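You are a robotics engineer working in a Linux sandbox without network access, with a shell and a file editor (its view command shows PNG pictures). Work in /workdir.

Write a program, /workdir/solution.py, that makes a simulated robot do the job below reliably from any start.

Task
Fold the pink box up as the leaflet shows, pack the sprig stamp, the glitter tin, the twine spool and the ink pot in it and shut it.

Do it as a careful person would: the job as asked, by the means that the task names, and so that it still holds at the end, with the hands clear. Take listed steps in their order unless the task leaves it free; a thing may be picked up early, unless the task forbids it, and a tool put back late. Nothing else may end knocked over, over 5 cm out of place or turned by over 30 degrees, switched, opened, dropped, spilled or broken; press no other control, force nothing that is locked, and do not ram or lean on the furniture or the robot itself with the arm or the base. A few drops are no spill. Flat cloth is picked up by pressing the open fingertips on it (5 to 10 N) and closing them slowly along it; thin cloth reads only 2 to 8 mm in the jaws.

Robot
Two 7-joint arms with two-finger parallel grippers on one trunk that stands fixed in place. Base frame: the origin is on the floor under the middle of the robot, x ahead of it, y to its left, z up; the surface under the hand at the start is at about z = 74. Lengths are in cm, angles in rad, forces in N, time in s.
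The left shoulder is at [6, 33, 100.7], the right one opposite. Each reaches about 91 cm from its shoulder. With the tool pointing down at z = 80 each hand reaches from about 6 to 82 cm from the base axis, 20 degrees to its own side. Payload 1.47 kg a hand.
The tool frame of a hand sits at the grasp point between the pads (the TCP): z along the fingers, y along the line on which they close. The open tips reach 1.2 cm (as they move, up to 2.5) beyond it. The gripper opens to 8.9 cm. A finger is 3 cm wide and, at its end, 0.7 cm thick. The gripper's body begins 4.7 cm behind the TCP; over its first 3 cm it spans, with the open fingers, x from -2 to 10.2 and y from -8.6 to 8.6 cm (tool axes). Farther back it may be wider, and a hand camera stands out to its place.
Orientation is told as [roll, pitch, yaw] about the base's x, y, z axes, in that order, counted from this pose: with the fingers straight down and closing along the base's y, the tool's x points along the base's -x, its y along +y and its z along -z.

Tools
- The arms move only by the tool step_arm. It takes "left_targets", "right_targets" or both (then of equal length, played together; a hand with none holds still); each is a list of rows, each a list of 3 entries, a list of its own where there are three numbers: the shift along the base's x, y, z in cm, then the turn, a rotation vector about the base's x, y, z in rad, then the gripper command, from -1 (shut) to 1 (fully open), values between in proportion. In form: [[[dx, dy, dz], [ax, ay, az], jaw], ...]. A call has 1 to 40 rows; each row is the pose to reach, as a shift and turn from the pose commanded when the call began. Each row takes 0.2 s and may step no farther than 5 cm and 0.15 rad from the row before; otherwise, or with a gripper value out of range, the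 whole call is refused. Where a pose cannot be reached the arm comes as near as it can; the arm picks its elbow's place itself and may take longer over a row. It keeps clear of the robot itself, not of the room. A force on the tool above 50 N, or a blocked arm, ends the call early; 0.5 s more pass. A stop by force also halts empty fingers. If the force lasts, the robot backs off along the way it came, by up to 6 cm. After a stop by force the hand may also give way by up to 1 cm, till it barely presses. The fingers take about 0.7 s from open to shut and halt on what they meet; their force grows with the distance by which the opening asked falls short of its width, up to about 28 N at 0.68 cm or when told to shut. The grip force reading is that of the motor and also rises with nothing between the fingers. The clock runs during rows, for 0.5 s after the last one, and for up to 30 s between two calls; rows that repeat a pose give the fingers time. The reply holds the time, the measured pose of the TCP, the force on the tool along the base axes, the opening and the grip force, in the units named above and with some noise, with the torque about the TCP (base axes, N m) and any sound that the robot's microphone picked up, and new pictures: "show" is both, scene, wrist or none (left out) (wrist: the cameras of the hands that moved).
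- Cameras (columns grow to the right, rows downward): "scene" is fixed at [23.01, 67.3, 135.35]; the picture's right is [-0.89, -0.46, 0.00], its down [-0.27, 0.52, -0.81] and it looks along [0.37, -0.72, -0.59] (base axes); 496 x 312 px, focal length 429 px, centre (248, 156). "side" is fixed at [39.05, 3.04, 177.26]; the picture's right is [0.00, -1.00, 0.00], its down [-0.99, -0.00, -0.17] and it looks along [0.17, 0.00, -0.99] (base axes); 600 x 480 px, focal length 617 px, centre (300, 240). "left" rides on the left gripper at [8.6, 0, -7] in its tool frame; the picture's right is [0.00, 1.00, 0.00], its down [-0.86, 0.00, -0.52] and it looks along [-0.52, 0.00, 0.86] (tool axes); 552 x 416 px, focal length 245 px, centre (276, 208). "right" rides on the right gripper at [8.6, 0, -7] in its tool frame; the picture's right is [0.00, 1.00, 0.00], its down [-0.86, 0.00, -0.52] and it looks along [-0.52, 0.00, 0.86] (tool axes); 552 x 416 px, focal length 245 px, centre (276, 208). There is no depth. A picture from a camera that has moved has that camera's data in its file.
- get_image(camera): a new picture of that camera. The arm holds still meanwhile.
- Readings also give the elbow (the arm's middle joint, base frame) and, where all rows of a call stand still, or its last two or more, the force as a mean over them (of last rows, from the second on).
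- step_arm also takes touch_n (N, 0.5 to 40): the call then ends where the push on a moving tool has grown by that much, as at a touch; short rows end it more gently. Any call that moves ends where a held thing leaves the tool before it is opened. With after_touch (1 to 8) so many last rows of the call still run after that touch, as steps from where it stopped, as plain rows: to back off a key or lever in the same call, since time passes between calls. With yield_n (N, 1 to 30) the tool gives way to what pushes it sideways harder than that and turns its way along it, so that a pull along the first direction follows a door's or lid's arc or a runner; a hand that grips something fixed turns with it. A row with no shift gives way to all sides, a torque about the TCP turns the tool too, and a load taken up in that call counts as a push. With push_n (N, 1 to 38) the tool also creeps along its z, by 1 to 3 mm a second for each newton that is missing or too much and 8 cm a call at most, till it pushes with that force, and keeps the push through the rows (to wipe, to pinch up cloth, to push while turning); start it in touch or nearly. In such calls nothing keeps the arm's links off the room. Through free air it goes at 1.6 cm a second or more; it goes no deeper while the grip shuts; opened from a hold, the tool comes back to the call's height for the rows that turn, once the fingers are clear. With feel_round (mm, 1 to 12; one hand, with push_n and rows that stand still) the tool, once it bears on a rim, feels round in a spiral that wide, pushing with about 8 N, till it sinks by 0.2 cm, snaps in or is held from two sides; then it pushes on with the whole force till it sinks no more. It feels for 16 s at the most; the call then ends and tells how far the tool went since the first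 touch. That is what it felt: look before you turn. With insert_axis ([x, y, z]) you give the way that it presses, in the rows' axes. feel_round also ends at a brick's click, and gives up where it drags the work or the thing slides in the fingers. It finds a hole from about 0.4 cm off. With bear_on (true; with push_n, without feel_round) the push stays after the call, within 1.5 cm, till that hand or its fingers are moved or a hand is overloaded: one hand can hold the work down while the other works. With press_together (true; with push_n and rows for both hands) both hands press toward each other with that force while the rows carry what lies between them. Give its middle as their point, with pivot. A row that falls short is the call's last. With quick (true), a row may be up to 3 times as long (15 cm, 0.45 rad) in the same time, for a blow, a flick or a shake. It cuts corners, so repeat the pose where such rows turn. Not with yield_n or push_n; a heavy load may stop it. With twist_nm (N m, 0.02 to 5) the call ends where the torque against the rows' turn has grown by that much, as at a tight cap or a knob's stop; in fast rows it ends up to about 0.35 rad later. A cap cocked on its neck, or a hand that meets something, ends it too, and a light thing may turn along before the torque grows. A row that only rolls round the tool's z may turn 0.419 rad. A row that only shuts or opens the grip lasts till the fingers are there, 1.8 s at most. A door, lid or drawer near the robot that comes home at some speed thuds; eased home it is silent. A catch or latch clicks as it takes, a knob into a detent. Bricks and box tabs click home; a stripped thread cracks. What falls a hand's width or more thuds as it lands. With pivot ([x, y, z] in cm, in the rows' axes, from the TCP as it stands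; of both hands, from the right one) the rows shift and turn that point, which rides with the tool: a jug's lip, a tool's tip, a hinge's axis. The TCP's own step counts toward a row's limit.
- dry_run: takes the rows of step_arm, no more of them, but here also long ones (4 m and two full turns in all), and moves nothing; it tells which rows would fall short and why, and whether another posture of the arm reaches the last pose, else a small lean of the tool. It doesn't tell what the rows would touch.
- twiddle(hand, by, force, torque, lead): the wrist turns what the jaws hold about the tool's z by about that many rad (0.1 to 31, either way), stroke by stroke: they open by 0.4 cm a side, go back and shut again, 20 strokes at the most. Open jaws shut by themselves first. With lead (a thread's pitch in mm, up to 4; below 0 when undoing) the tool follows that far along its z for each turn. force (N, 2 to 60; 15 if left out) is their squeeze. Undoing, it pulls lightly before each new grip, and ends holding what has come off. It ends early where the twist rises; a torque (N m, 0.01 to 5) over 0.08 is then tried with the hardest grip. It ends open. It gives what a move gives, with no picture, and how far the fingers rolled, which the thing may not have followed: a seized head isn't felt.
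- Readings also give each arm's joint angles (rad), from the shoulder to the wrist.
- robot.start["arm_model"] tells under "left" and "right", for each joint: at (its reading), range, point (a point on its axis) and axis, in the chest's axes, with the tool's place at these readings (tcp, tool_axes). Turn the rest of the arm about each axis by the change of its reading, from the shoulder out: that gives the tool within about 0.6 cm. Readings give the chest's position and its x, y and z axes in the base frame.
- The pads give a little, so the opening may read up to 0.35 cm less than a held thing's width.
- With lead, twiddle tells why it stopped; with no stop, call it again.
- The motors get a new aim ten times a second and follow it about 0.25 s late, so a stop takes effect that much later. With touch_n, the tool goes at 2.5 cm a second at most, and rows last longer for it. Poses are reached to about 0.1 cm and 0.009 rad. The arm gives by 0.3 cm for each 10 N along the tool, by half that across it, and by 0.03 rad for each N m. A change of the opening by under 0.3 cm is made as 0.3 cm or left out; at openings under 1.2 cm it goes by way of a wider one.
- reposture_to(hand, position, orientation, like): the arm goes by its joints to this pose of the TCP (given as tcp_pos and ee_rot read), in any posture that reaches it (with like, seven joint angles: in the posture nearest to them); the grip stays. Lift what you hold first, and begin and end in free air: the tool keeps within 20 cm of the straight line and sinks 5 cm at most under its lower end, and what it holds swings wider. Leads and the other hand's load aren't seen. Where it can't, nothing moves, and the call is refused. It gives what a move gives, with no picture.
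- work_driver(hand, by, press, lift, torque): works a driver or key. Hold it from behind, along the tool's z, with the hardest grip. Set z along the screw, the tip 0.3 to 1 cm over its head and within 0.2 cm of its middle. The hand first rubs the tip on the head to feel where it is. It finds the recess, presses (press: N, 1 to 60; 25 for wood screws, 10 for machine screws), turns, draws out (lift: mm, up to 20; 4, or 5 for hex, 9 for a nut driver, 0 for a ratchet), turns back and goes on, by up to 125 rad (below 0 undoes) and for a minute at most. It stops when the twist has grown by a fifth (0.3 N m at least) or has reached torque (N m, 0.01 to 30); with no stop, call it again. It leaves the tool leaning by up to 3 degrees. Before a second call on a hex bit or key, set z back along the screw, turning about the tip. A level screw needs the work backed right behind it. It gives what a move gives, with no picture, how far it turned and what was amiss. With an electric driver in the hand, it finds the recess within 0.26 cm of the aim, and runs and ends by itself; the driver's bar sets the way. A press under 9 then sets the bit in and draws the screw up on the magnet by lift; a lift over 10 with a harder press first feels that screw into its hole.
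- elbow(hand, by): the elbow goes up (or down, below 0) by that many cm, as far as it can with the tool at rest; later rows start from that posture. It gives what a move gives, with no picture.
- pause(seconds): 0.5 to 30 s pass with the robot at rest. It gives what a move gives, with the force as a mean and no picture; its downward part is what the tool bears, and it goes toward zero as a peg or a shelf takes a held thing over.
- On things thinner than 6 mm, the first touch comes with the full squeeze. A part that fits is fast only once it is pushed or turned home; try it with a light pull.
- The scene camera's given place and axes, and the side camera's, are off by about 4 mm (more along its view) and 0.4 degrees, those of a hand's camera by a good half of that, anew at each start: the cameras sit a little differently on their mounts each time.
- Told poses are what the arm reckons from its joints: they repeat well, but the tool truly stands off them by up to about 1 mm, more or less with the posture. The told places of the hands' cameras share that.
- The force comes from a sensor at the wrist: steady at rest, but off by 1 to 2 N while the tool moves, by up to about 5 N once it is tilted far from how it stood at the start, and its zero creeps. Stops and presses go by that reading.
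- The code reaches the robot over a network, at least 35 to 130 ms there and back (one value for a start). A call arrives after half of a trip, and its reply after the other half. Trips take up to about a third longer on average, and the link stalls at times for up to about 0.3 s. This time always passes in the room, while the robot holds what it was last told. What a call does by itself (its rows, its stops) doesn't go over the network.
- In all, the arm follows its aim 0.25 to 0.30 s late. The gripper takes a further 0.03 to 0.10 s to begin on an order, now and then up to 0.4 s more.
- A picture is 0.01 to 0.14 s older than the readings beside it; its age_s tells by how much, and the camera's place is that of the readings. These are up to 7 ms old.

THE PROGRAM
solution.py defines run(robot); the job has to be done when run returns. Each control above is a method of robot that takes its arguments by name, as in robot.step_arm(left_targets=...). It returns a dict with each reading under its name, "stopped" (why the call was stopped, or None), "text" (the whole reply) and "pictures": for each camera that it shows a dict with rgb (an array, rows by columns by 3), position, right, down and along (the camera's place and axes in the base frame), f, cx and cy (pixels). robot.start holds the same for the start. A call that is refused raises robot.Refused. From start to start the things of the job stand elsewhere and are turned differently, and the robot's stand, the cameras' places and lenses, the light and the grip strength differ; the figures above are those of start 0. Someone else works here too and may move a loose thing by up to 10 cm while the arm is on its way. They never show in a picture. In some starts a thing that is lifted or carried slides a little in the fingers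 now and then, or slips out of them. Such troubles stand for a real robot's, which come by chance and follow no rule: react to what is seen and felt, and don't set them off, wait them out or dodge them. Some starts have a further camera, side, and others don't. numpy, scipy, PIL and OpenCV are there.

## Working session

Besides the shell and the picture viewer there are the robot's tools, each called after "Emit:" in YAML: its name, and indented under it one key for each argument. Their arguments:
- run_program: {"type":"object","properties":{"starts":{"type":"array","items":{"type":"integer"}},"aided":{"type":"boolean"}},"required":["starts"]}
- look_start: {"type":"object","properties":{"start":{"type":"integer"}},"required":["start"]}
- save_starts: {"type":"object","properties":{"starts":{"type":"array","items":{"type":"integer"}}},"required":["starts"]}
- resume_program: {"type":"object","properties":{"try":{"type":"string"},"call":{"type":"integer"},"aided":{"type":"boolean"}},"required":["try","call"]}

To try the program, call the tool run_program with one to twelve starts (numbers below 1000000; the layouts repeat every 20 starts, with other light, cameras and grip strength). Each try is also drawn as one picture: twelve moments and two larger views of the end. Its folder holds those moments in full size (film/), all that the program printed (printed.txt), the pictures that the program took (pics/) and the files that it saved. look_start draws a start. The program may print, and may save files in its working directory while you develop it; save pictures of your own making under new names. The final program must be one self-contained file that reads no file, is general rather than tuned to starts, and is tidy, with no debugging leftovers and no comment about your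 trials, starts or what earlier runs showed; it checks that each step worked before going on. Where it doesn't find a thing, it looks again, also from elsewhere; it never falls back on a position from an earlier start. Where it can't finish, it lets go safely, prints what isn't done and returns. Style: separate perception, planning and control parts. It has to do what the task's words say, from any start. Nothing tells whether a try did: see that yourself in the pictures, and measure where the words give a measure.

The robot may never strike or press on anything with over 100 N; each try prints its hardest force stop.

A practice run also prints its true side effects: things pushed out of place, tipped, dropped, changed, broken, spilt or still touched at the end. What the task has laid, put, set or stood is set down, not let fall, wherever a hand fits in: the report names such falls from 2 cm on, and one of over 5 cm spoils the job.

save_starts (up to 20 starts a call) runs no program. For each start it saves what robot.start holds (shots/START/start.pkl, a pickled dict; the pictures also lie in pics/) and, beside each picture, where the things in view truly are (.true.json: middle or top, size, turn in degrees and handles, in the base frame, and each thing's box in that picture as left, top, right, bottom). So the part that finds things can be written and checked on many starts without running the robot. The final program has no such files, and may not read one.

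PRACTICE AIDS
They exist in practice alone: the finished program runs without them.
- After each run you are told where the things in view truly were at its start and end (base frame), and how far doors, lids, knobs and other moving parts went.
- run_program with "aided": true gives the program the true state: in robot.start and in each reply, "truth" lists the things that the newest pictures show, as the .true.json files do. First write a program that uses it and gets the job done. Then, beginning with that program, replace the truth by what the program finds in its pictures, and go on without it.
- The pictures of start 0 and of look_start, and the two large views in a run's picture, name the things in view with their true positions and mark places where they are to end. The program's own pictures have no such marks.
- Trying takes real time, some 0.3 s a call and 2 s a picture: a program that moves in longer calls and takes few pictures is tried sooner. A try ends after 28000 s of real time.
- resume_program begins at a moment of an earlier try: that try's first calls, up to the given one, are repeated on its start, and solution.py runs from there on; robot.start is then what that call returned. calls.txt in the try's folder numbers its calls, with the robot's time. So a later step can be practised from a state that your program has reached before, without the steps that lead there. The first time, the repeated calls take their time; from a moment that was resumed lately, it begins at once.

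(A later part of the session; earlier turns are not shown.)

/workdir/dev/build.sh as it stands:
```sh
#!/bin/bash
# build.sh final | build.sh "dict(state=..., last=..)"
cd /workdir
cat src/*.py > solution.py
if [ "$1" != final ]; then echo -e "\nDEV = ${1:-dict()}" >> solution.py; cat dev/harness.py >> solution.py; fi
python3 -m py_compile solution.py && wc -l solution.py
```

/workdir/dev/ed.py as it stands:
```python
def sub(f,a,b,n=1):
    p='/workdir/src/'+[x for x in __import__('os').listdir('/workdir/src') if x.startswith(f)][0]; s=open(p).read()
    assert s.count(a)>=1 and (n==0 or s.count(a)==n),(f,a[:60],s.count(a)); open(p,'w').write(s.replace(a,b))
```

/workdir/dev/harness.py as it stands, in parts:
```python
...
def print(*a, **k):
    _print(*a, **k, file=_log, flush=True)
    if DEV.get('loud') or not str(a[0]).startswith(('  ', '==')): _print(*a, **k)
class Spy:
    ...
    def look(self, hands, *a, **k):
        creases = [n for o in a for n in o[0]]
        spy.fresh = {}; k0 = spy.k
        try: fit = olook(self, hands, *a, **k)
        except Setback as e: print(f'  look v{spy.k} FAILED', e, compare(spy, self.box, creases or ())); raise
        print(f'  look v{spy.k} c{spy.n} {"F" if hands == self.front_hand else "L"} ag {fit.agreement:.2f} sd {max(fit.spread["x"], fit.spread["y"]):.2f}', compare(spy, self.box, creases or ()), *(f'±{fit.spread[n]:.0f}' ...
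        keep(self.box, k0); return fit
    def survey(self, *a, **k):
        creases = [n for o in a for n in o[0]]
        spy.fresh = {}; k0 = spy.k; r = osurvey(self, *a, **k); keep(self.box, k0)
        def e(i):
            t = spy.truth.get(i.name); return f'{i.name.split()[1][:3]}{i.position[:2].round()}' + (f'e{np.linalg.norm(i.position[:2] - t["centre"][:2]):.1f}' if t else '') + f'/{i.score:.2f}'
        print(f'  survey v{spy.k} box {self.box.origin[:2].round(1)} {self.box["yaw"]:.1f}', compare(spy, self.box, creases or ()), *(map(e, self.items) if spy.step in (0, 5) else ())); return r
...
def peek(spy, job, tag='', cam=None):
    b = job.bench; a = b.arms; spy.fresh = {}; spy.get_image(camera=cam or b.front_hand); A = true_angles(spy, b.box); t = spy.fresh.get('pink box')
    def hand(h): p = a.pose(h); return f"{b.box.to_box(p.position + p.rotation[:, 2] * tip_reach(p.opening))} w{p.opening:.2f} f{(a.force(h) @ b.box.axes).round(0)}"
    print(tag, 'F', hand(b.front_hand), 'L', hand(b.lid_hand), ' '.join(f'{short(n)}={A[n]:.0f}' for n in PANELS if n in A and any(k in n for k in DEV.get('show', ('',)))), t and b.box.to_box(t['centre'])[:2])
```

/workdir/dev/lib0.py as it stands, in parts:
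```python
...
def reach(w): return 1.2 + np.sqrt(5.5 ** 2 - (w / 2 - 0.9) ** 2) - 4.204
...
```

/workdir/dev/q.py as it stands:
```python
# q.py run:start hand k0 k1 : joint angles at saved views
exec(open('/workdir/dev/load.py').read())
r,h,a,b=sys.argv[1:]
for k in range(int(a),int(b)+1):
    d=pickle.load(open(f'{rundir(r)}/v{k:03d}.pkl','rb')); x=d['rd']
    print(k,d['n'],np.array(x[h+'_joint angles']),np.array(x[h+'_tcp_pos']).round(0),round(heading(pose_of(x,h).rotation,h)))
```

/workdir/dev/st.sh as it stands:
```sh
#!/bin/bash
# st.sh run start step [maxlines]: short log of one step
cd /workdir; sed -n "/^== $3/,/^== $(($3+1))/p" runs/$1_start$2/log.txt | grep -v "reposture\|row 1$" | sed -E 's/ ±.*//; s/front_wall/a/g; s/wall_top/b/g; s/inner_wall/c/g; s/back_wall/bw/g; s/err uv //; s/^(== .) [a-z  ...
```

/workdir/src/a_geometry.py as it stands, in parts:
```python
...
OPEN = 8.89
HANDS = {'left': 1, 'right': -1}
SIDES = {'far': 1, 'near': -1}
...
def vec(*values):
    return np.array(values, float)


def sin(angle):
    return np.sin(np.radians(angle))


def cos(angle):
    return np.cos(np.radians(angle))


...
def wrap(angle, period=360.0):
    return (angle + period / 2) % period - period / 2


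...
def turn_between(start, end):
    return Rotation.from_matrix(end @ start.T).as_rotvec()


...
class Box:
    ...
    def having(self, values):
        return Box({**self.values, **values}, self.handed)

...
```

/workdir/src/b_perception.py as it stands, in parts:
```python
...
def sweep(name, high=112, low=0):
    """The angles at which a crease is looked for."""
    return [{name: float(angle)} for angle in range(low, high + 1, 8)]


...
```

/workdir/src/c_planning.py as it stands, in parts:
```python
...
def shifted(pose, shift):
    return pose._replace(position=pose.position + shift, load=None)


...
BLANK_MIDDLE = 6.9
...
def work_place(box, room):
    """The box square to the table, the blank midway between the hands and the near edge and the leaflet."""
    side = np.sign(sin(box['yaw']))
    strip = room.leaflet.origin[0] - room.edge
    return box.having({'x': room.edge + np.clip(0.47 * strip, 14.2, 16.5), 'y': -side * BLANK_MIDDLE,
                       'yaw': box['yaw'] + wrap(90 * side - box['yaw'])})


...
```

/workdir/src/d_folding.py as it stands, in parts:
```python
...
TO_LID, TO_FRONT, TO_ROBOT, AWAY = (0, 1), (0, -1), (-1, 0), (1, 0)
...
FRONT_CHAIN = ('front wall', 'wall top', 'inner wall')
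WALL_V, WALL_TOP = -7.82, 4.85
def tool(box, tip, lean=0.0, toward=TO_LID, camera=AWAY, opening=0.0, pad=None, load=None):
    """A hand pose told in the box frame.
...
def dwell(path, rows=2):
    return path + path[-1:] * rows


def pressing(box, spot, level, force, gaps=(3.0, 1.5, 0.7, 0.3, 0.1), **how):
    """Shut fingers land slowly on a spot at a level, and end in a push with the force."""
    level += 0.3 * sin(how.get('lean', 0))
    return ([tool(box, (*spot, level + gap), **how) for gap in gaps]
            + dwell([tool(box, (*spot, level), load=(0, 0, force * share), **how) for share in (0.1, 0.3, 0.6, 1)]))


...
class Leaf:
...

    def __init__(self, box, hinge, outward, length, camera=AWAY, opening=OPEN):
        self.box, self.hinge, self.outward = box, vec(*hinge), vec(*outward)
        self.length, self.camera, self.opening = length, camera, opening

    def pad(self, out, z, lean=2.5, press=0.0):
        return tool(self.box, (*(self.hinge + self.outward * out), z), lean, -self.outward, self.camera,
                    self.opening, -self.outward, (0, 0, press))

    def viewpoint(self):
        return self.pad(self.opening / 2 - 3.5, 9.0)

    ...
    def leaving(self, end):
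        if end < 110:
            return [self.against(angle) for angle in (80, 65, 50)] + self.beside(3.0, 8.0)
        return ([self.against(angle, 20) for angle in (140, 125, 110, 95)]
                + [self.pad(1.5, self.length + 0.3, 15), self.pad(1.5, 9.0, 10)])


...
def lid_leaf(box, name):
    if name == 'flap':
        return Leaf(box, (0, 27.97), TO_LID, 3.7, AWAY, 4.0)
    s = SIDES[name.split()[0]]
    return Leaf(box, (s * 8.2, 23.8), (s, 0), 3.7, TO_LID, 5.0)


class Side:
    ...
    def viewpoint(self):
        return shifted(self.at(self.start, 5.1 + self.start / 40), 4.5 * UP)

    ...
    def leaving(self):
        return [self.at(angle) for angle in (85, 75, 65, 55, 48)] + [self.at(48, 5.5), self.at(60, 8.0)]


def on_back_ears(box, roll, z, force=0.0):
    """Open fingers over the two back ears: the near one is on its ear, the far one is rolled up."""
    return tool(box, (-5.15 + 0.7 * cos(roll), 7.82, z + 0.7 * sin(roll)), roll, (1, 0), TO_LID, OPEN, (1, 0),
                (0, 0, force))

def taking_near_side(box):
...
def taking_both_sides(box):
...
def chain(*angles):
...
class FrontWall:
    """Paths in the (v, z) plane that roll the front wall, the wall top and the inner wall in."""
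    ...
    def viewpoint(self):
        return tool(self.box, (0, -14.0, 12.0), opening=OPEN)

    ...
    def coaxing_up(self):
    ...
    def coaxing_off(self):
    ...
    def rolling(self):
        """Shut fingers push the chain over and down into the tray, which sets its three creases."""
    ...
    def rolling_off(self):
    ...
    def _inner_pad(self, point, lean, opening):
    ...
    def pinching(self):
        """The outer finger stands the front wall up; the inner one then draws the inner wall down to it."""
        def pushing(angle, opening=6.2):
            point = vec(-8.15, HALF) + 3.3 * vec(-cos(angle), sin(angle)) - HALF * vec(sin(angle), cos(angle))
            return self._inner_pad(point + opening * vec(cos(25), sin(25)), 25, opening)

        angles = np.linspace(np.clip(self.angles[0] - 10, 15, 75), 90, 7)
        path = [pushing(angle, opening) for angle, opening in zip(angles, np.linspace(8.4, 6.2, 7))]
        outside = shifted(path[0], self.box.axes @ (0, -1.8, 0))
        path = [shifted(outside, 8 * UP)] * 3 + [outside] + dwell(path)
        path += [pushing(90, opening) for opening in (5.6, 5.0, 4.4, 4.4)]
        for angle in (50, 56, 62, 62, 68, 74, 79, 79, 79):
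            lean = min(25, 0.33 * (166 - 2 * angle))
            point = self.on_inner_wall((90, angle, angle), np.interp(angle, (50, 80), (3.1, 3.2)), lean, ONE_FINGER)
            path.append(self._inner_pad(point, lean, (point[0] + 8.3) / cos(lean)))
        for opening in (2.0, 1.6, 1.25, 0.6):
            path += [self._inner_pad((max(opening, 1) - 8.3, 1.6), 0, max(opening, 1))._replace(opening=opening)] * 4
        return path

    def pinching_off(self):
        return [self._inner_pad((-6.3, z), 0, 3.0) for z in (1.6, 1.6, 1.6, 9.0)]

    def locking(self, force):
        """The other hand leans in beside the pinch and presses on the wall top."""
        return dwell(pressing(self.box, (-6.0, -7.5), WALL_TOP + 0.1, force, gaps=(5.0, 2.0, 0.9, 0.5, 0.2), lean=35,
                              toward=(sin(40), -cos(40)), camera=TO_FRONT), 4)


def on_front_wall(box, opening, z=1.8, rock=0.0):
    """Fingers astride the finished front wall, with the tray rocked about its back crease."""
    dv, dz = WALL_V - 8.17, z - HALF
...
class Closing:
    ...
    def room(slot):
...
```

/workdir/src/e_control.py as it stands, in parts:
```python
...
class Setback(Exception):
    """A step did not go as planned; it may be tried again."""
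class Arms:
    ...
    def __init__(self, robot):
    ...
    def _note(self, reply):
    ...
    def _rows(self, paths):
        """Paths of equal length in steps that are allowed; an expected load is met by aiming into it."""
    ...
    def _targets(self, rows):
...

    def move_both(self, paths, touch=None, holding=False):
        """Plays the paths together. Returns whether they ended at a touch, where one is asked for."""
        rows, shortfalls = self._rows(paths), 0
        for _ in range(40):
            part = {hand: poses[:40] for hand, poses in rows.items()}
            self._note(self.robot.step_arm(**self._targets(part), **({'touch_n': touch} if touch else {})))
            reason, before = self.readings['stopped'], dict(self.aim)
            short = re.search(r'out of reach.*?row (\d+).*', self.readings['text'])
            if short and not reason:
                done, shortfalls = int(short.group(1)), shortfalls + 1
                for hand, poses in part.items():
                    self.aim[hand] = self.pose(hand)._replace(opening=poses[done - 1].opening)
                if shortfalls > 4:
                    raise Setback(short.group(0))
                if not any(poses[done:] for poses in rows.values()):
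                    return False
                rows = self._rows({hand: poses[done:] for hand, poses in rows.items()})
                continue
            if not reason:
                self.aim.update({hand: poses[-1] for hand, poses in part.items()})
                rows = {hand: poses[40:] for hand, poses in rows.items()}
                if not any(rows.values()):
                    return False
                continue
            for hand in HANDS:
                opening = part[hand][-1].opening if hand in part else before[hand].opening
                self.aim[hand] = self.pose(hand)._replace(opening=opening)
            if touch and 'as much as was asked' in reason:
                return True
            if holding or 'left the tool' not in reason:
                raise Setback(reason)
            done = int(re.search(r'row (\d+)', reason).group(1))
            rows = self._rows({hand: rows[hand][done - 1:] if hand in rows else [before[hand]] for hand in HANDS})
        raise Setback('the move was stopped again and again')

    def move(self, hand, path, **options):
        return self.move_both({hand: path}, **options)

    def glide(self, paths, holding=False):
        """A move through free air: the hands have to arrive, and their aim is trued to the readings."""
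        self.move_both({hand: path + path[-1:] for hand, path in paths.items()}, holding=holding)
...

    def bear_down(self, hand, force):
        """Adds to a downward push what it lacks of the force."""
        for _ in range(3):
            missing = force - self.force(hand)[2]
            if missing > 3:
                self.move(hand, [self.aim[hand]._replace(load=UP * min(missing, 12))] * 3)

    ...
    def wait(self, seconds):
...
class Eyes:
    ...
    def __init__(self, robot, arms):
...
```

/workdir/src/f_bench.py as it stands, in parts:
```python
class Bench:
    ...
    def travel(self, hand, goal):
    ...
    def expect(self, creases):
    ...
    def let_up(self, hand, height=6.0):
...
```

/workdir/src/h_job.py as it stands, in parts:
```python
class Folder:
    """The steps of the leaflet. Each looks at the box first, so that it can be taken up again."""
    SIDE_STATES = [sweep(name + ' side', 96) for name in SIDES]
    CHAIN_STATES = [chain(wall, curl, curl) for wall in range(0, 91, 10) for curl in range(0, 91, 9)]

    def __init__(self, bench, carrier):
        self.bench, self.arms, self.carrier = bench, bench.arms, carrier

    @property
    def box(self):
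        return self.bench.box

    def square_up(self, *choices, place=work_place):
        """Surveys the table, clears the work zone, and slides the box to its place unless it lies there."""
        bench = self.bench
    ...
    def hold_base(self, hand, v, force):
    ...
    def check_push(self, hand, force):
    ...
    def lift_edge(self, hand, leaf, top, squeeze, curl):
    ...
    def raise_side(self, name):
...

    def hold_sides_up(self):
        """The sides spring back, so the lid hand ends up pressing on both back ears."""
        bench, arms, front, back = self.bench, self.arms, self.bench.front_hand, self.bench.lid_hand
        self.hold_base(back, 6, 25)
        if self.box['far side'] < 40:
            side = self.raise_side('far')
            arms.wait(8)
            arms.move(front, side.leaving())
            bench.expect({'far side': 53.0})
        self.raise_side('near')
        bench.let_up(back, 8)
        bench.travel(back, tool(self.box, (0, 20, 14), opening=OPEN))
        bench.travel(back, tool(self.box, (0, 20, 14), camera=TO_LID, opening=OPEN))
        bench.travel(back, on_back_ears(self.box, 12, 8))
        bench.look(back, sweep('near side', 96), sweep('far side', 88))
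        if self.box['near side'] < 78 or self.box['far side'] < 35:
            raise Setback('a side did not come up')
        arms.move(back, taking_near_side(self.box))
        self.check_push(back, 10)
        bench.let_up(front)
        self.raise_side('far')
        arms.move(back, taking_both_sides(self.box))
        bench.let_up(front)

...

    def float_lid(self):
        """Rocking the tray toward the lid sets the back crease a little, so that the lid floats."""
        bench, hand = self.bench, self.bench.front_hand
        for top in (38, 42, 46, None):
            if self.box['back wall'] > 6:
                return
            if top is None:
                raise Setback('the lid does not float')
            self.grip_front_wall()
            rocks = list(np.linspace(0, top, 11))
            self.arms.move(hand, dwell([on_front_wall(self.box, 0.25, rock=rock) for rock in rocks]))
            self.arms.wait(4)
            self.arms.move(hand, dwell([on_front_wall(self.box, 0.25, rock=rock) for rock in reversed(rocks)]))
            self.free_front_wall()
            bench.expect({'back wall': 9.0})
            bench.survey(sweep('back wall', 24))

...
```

```bash
cd /workdir; cat > /tmp/e.py <<'E'
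exec(open('/workdir/dev/ed.py').read())
import re
p='/workdir/src/e_control.py'; s=open(p).read()
a=s.index('    def move_both('); b=s.index('    def bear_down(')
s=s[:a]+'''    def move_both(self, paths, touch=None, holding=False):
        """Plays the paths together. Returns whether they ended at a touch, where one is asked for.

        A row that is out of reach is skipped. So is a stop for a card edge that slides off the fingers.
        """
        rows, hitches = self._rows(paths), 0
        while any(rows.values()):
            part = {hand: poses[:40] for hand, poses in rows.items()}
            self._note(self.robot.step_arm(**self._targets(part), **({'touch_n': touch} if touch else {})))
            reason, before = self.readings['stopped'], dict(self.aim)
            short = dict(re.findall(r'(left|right) hand out of reach.*?row (\\d+)', self.readings['text']))
            row = re.search(r'row (\\d+)', reason or '')
            done = min(map(int, [*short.values(), *(row.groups() if row else ()), *map(len, part.values())]))
            self.aim.update({hand: poses[done - 1] for hand, poses in part.items()})
            for hand in HANDS if reason else short:
                self.aim[hand] = self.pose(hand)._replace(opening=self.aim[hand].opening)
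            if reason and touch and 'as much as was asked' in reason:
                return True
            hitches += bool(reason or short)
            if hitches > 10 or (reason and (holding or 'left the tool' not in reason)):
                raise Setback(reason or 'a hand does not reach that far')
            if reason:
                rows = {hand: rows[hand][done - 1:] if hand in rows else [before[hand]] for hand in HANDS}
            else:
                rows = {hand: poses[done:] for hand, poses in rows.items()}
            rows = self._rows(rows)
        return False

    def move(self, hand, path, **options):
        return self.move_both({hand: path}, **options)

    def glide(self, paths, holding=False):
        """A move through free air: the hands have to arrive, and their aim is trued to the readings."""
        self.move_both({hand: path + path[-1:] for hand, path in paths.items()}, holding=holding)
        for hand, path in paths.items():
            pose, goal = self.pose(hand), path[-1]
            off = np.linalg.norm(pose.position - goal.position)
            twisted = np.linalg.norm(turn_between(goal.rotation, pose.rotation))
            if off > 0.15 or twisted > 0.015:
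                self.aim[hand] = pose._replace(opening=goal.opening)
            if off > 2.0 or twisted > 0.25:
                raise Setback(f'the {hand} hand fell short by {off:.1f} cm and {twisted:.2f} rad')

'''+s[b:]
open(p,'w').write(s)

sub('d', '''    def __init__(self, box, hinge, outward, length, camera=AWAY, opening=OPEN):
        self.box, self.hinge, self.outward = box, vec(*hinge), vec(*outward)
        self.length, self.camera, self.opening = length, camera, opening
''', '''    def __init__(self, box, hinge, outward, length, camera=AWAY, opening=OPEN, seen_from=-3.5):
        self.box, self.hinge, self.outward = box, vec(*hinge), vec(*outward)
        self.length, self.camera, self.opening, self.seen_from = length, camera, opening, seen_from
''')
sub('d', "        return self.pad(self.opening / 2 - 3.5, 9.0)", "        return self.pad(self.opening / 2 + self.seen_from, 9.0)")
sub('d', "TO_LID, 3.7, AWAY, 4.0)", "TO_LID, 3.7, AWAY, 4.0, seen_from=7.5)")
sub('d', "        return tool(self.box, (0, -14.0, 12.0), opening=OPEN)", "        return tool(self.box, (0, -14.0, 12.0), 16, opening=OPEN)")
sub('d', '''        for opening in (2.0, 1.6, 1.25, 0.6):
            path += [self._inner_pad((max(opening, 1) - 8.3, 1.6), 0, max(opening, 1))._replace(opening=opening)] * 4
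        return path

    def pinching_off(self):
        return [self._inner_pad((-6.3, z), 0, 3.0) for z in (1.6, 1.6, 1.6, 9.0)]

    def locking(self, force):
        """The other hand leans in beside the pinch and presses on the wall top."""
        return dwell(pressing(self.box, (-6.0, -7.5), WALL_TOP + 0.1, force, gaps=(5.0, 2.0, 0.9, 0.5, 0.2), lean=35,
                              toward=(sin(40), -cos(40)), camera=TO_FRONT), 4)
''', '''        for opening in (2.0, 1.6, 1.25, 0.6):
            path += [self._inner_pad((max(opening, 1) - 8.3, 1.6), 0, max(opening, 1))._replace(opening=opening)] * 4
        return path

    def astride(self, opening, z=1.6):
        return tool(self.box, (4.5, WALL_V, z), opening=max(opening, 1))._replace(opening=opening)

    def locking(self):
        """The other hand leans in beside the pinch and presses on the wall top."""
        return pressing(self.box, (-6.0, -7.55), WALL_TOP + 0.1, 30, gaps=(5.0, 2.0, 0.9, 0.5, 0.2), lean=35,
                        toward=(sin(40), -cos(40)), camera=TO_FRONT)

    def helping_to_lock(self):
        return [self.astride(0, 8)] * 5 + pressing(self.box, (4.5, WALL_V), WALL_TOP + 0.1, 25)
''')
p='/workdir/src/h_job.py'; s=open(p).read()
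a=s.index('    def hold_sides_up('); b=s.index('    def float_lid(')
s=s[:a]+'''    def crease_sides(self):
        for name in SIDES:
            if self.box[name + ' side'] < 40:
                side = self.raise_side(name)
                self.arms.wait(8)
                self.arms.move(self.bench.front_hand, side.leaving())
                self.bench.expect({name + ' side': 53.0})

    def look_at_front_wall(self):
        self.bench.travel(self.bench.front_hand, FrontWall(self.box).viewpoint())
        self.bench.look(self.bench.front_hand, *self.SIDE_STATES, self.CHAIN_STATES, drift=0.3)
        return FrontWall(self.box)

    def loosen_front_wall(self):
        """Gets the inner wall's edge off the table, which takes a firm hold on the base."""
        arms, hand = self.arms, self.bench.front_hand
        for attempt in range(6):
            wall = self.look_at_front_wall()
            if wall.edge_height > 2.8:
                return
            self.lift_edge(hand, wall.leaf, 40, 0.45 + 0.15 * (attempt % 3), 0.5)
            arms.wait(1)
            arms.move(hand, wall.coaxing_up())
            arms.wait(4)
            arms.move(hand, wall.coaxing_off())
            self.bench.expect(chain(25, 10, 2))
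        raise Setback('the front wall does not come off the table')

    def hold_sides_up(self):
        """The sides spring back, so the lid hand ends up pressing on both back ears."""
        bench, arms, front, back = self.bench, self.arms, self.bench.front_hand, self.bench.lid_hand
        self.raise_side('near')
        bench.let_up(back, 8)
        bench.travel(back, tool(self.box, (0, 20, 14), opening=OPEN))
        bench.travel(back, tool(self.box, (0, 20, 14), camera=TO_LID, opening=OPEN))
        bench.travel(back, on_back_ears(self.box, 12, 8))
        bench.look(back, sweep('near side', 96), sweep('far side', 88))
        if self.box['near side'] < 78 or self.box['far side'] < 35:
            raise Setback('a side did not come up')
        arms.move(back, taking_near_side(self.box))
        self.check_push(back, 10)
        bench.let_up(front)
        self.raise_side('far')
        arms.move(back, taking_both_sides(self.box))
        bench.let_up(front)

    def roll_front_wall(self):
        """Pushes the front wall over until its inner wall stays curled toward the tray."""
        arms, hand = self.arms, self.bench.front_hand
        for _ in range(4):
            wall = self.look_at_front_wall()
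            if not self.sides_stand():
                raise Setback('a side has got away')
            if wall.curl > 75:
                return
            arms.move(hand, wall.rolling())
            arms.wait(10)
            arms.move(hand, wall.rolling_off())
            self.bench.expect(chain(51, 45, 50))
        raise Setback('the inner wall does not curl over')

    def pinch_front_wall(self):
        """The pinch traps the front ears, which frees the lid hand."""
        bench, arms = self.bench, self.arms
        arms.move(bench.front_hand, FrontWall(self.box).pinching())
        if not 0.7 < arms.pose(bench.front_hand).opening < 1.4:
            raise Setback('the fingers did not close on the front wall')
        bench.expect(self.TRAY)
        bench.let_up(bench.lid_hand, 8)

    def lock_tabs(self):
        """Presses on the wall top. The pinch is eased meanwhile, so that the tabs can sink into their slots."""
        bench, arms, front, back = self.bench, self.arms, self.bench.front_hand, self.bench.lid_hand
        wall, arms.sounds = FrontWall(self.box), ''
        aside = shifted(wall.locking()[0], self.box.axes @ (0, 22, 2))
        bench.travel(back, shifted(arms.aim[back], self.box.axes @ (0, 10, 2)))
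        bench.travel(back, aside)
        arms.move(back, wall.locking())
        for opening in (1.4, 0.6, 1.4, 0.6, 1.4):
            arms.bear_down(back, 38)
            arms.move(front, [wall.astride(opening)] * 4)
            if opening > 1 and self.tabs_clicked():
                break
        arms.bear_down(back, 36)
        arms.move(front, [wall.astride(3)] * 3 + [wall.astride(3, 9)])
        if not self.tabs_clicked():
            arms.move(front, wall.helping_to_lock())
            bench.let_up(front, 5)
        bench.let_up(back, 5)
        arms.glide({back: [aside]})

    def tabs_clicked(self):
        return self.arms.sounds.count('click') >= 2

    def sides_stand(self):
        return min(self.box[name + ' side'] for name in SIDES) > 76

    def tray_stands(self):
        return self.sides_stand() and self.box['front wall'] > 68 and sum(map(self.box.__getitem__, FRONT_CHAIN)) > 205

    def close_tray(self):
        self.square_up(*self.SIDE_STATES, self.CHAIN_STATES)
        if not self.tray_stands():
            self.hold_base(self.bench.lid_hand, 6, 25)
            self.crease_sides()
            self.loosen_front_wall()
            self.hold_sides_up()
            self.roll_front_wall()
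            self.pinch_front_wall()
            self.lock_tabs()
            self.bench.survey(*self.SIDE_STATES, self.CHAIN_STATES)
        if not self.tray_stands():
            raise Setback('the inner wall has sprung out')
        self.bench.expect(self.TRAY)

'''+s[b:]
s=s.replace('''for curl in range(0, 91, 9)]

''','''for curl in range(0, 91, 9)]
    TRAY = {**chain(90, 90, 90), 'near side': 90.0, 'far side': 90.0}

''',1)
open(p,'w').write(s)
sub('c', '''    """The box square to the table, the blank midway between the hands and the near edge and the leaflet."""
    side = np.sign(sin(box['yaw']))
    strip = room.leaflet.origin[0] - room.edge
    return box.having({'x': room.edge + np.clip(0.47 * strip, 14.2, 16.5), 'y': -side * BLANK_MIDDLE,
                       'yaw': box['yaw'] + wrap(90 * side - box['yaw'])})
''', '''    """The box square to the table, between the near edge and the leaflet, where both hands reach all of it."""
    side = np.sign(sin(box['yaw']))
    strip = room.leaflet.origin[0] - room.edge
    x = room.edge + np.clip(min(0.47 * strip, 54 - room.edge), 14.2, 17.5)
    return box.having({'x': x, 'y': -side * np.interp(x, (44, 56), (BLANK_MIDDLE, 3.0)),
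                       'yaw': box['yaw'] + wrap(90 * side - box['yaw'])})
''')
E
python3 /tmp/e.py
python3 - <<'E'
import pickle
for s in (0,3,7,9,10,12,13,15):
    S=pickle.load(open(f'/workdir/runs/058_start{s}/s1.pkl','rb')); print(s,round(S['room'][0][0],1),S['room'][1][:2].round(1),round(S['box'][0]['x'],1))
E
dev/build.sh "dict(retries=3)"
```

```text
0 39.3 [79.8 -5.5] 56.4
3 34.9 [74.6  0. ] 51.4
7 20.5 [60.5  4. ] 37.6
9 25.5 [64.7 -3.5] 41.9
10 40.2 [77.4  3.8] 57.0
12 25.4 [58.9  3.2] 41.1
13 38.9 [82.4  6. ] 55.8
15 25.0 [63.2 -5.2] 41.8
2142 solution.py
```

```bash
cd /workdir; python3 - <<'E'
exec(open('/workdir/dev/ed.py').read())
sub('c',"np.clip(min(0.47 * strip, 54 - room.edge), 14.2, 17.5)","np.clip(min(0.48 * strip, 54 - room.edge), 14.2, 20)")
E
dev/build.sh "dict(retries=3)"
```

```text
2142 solution.py
```

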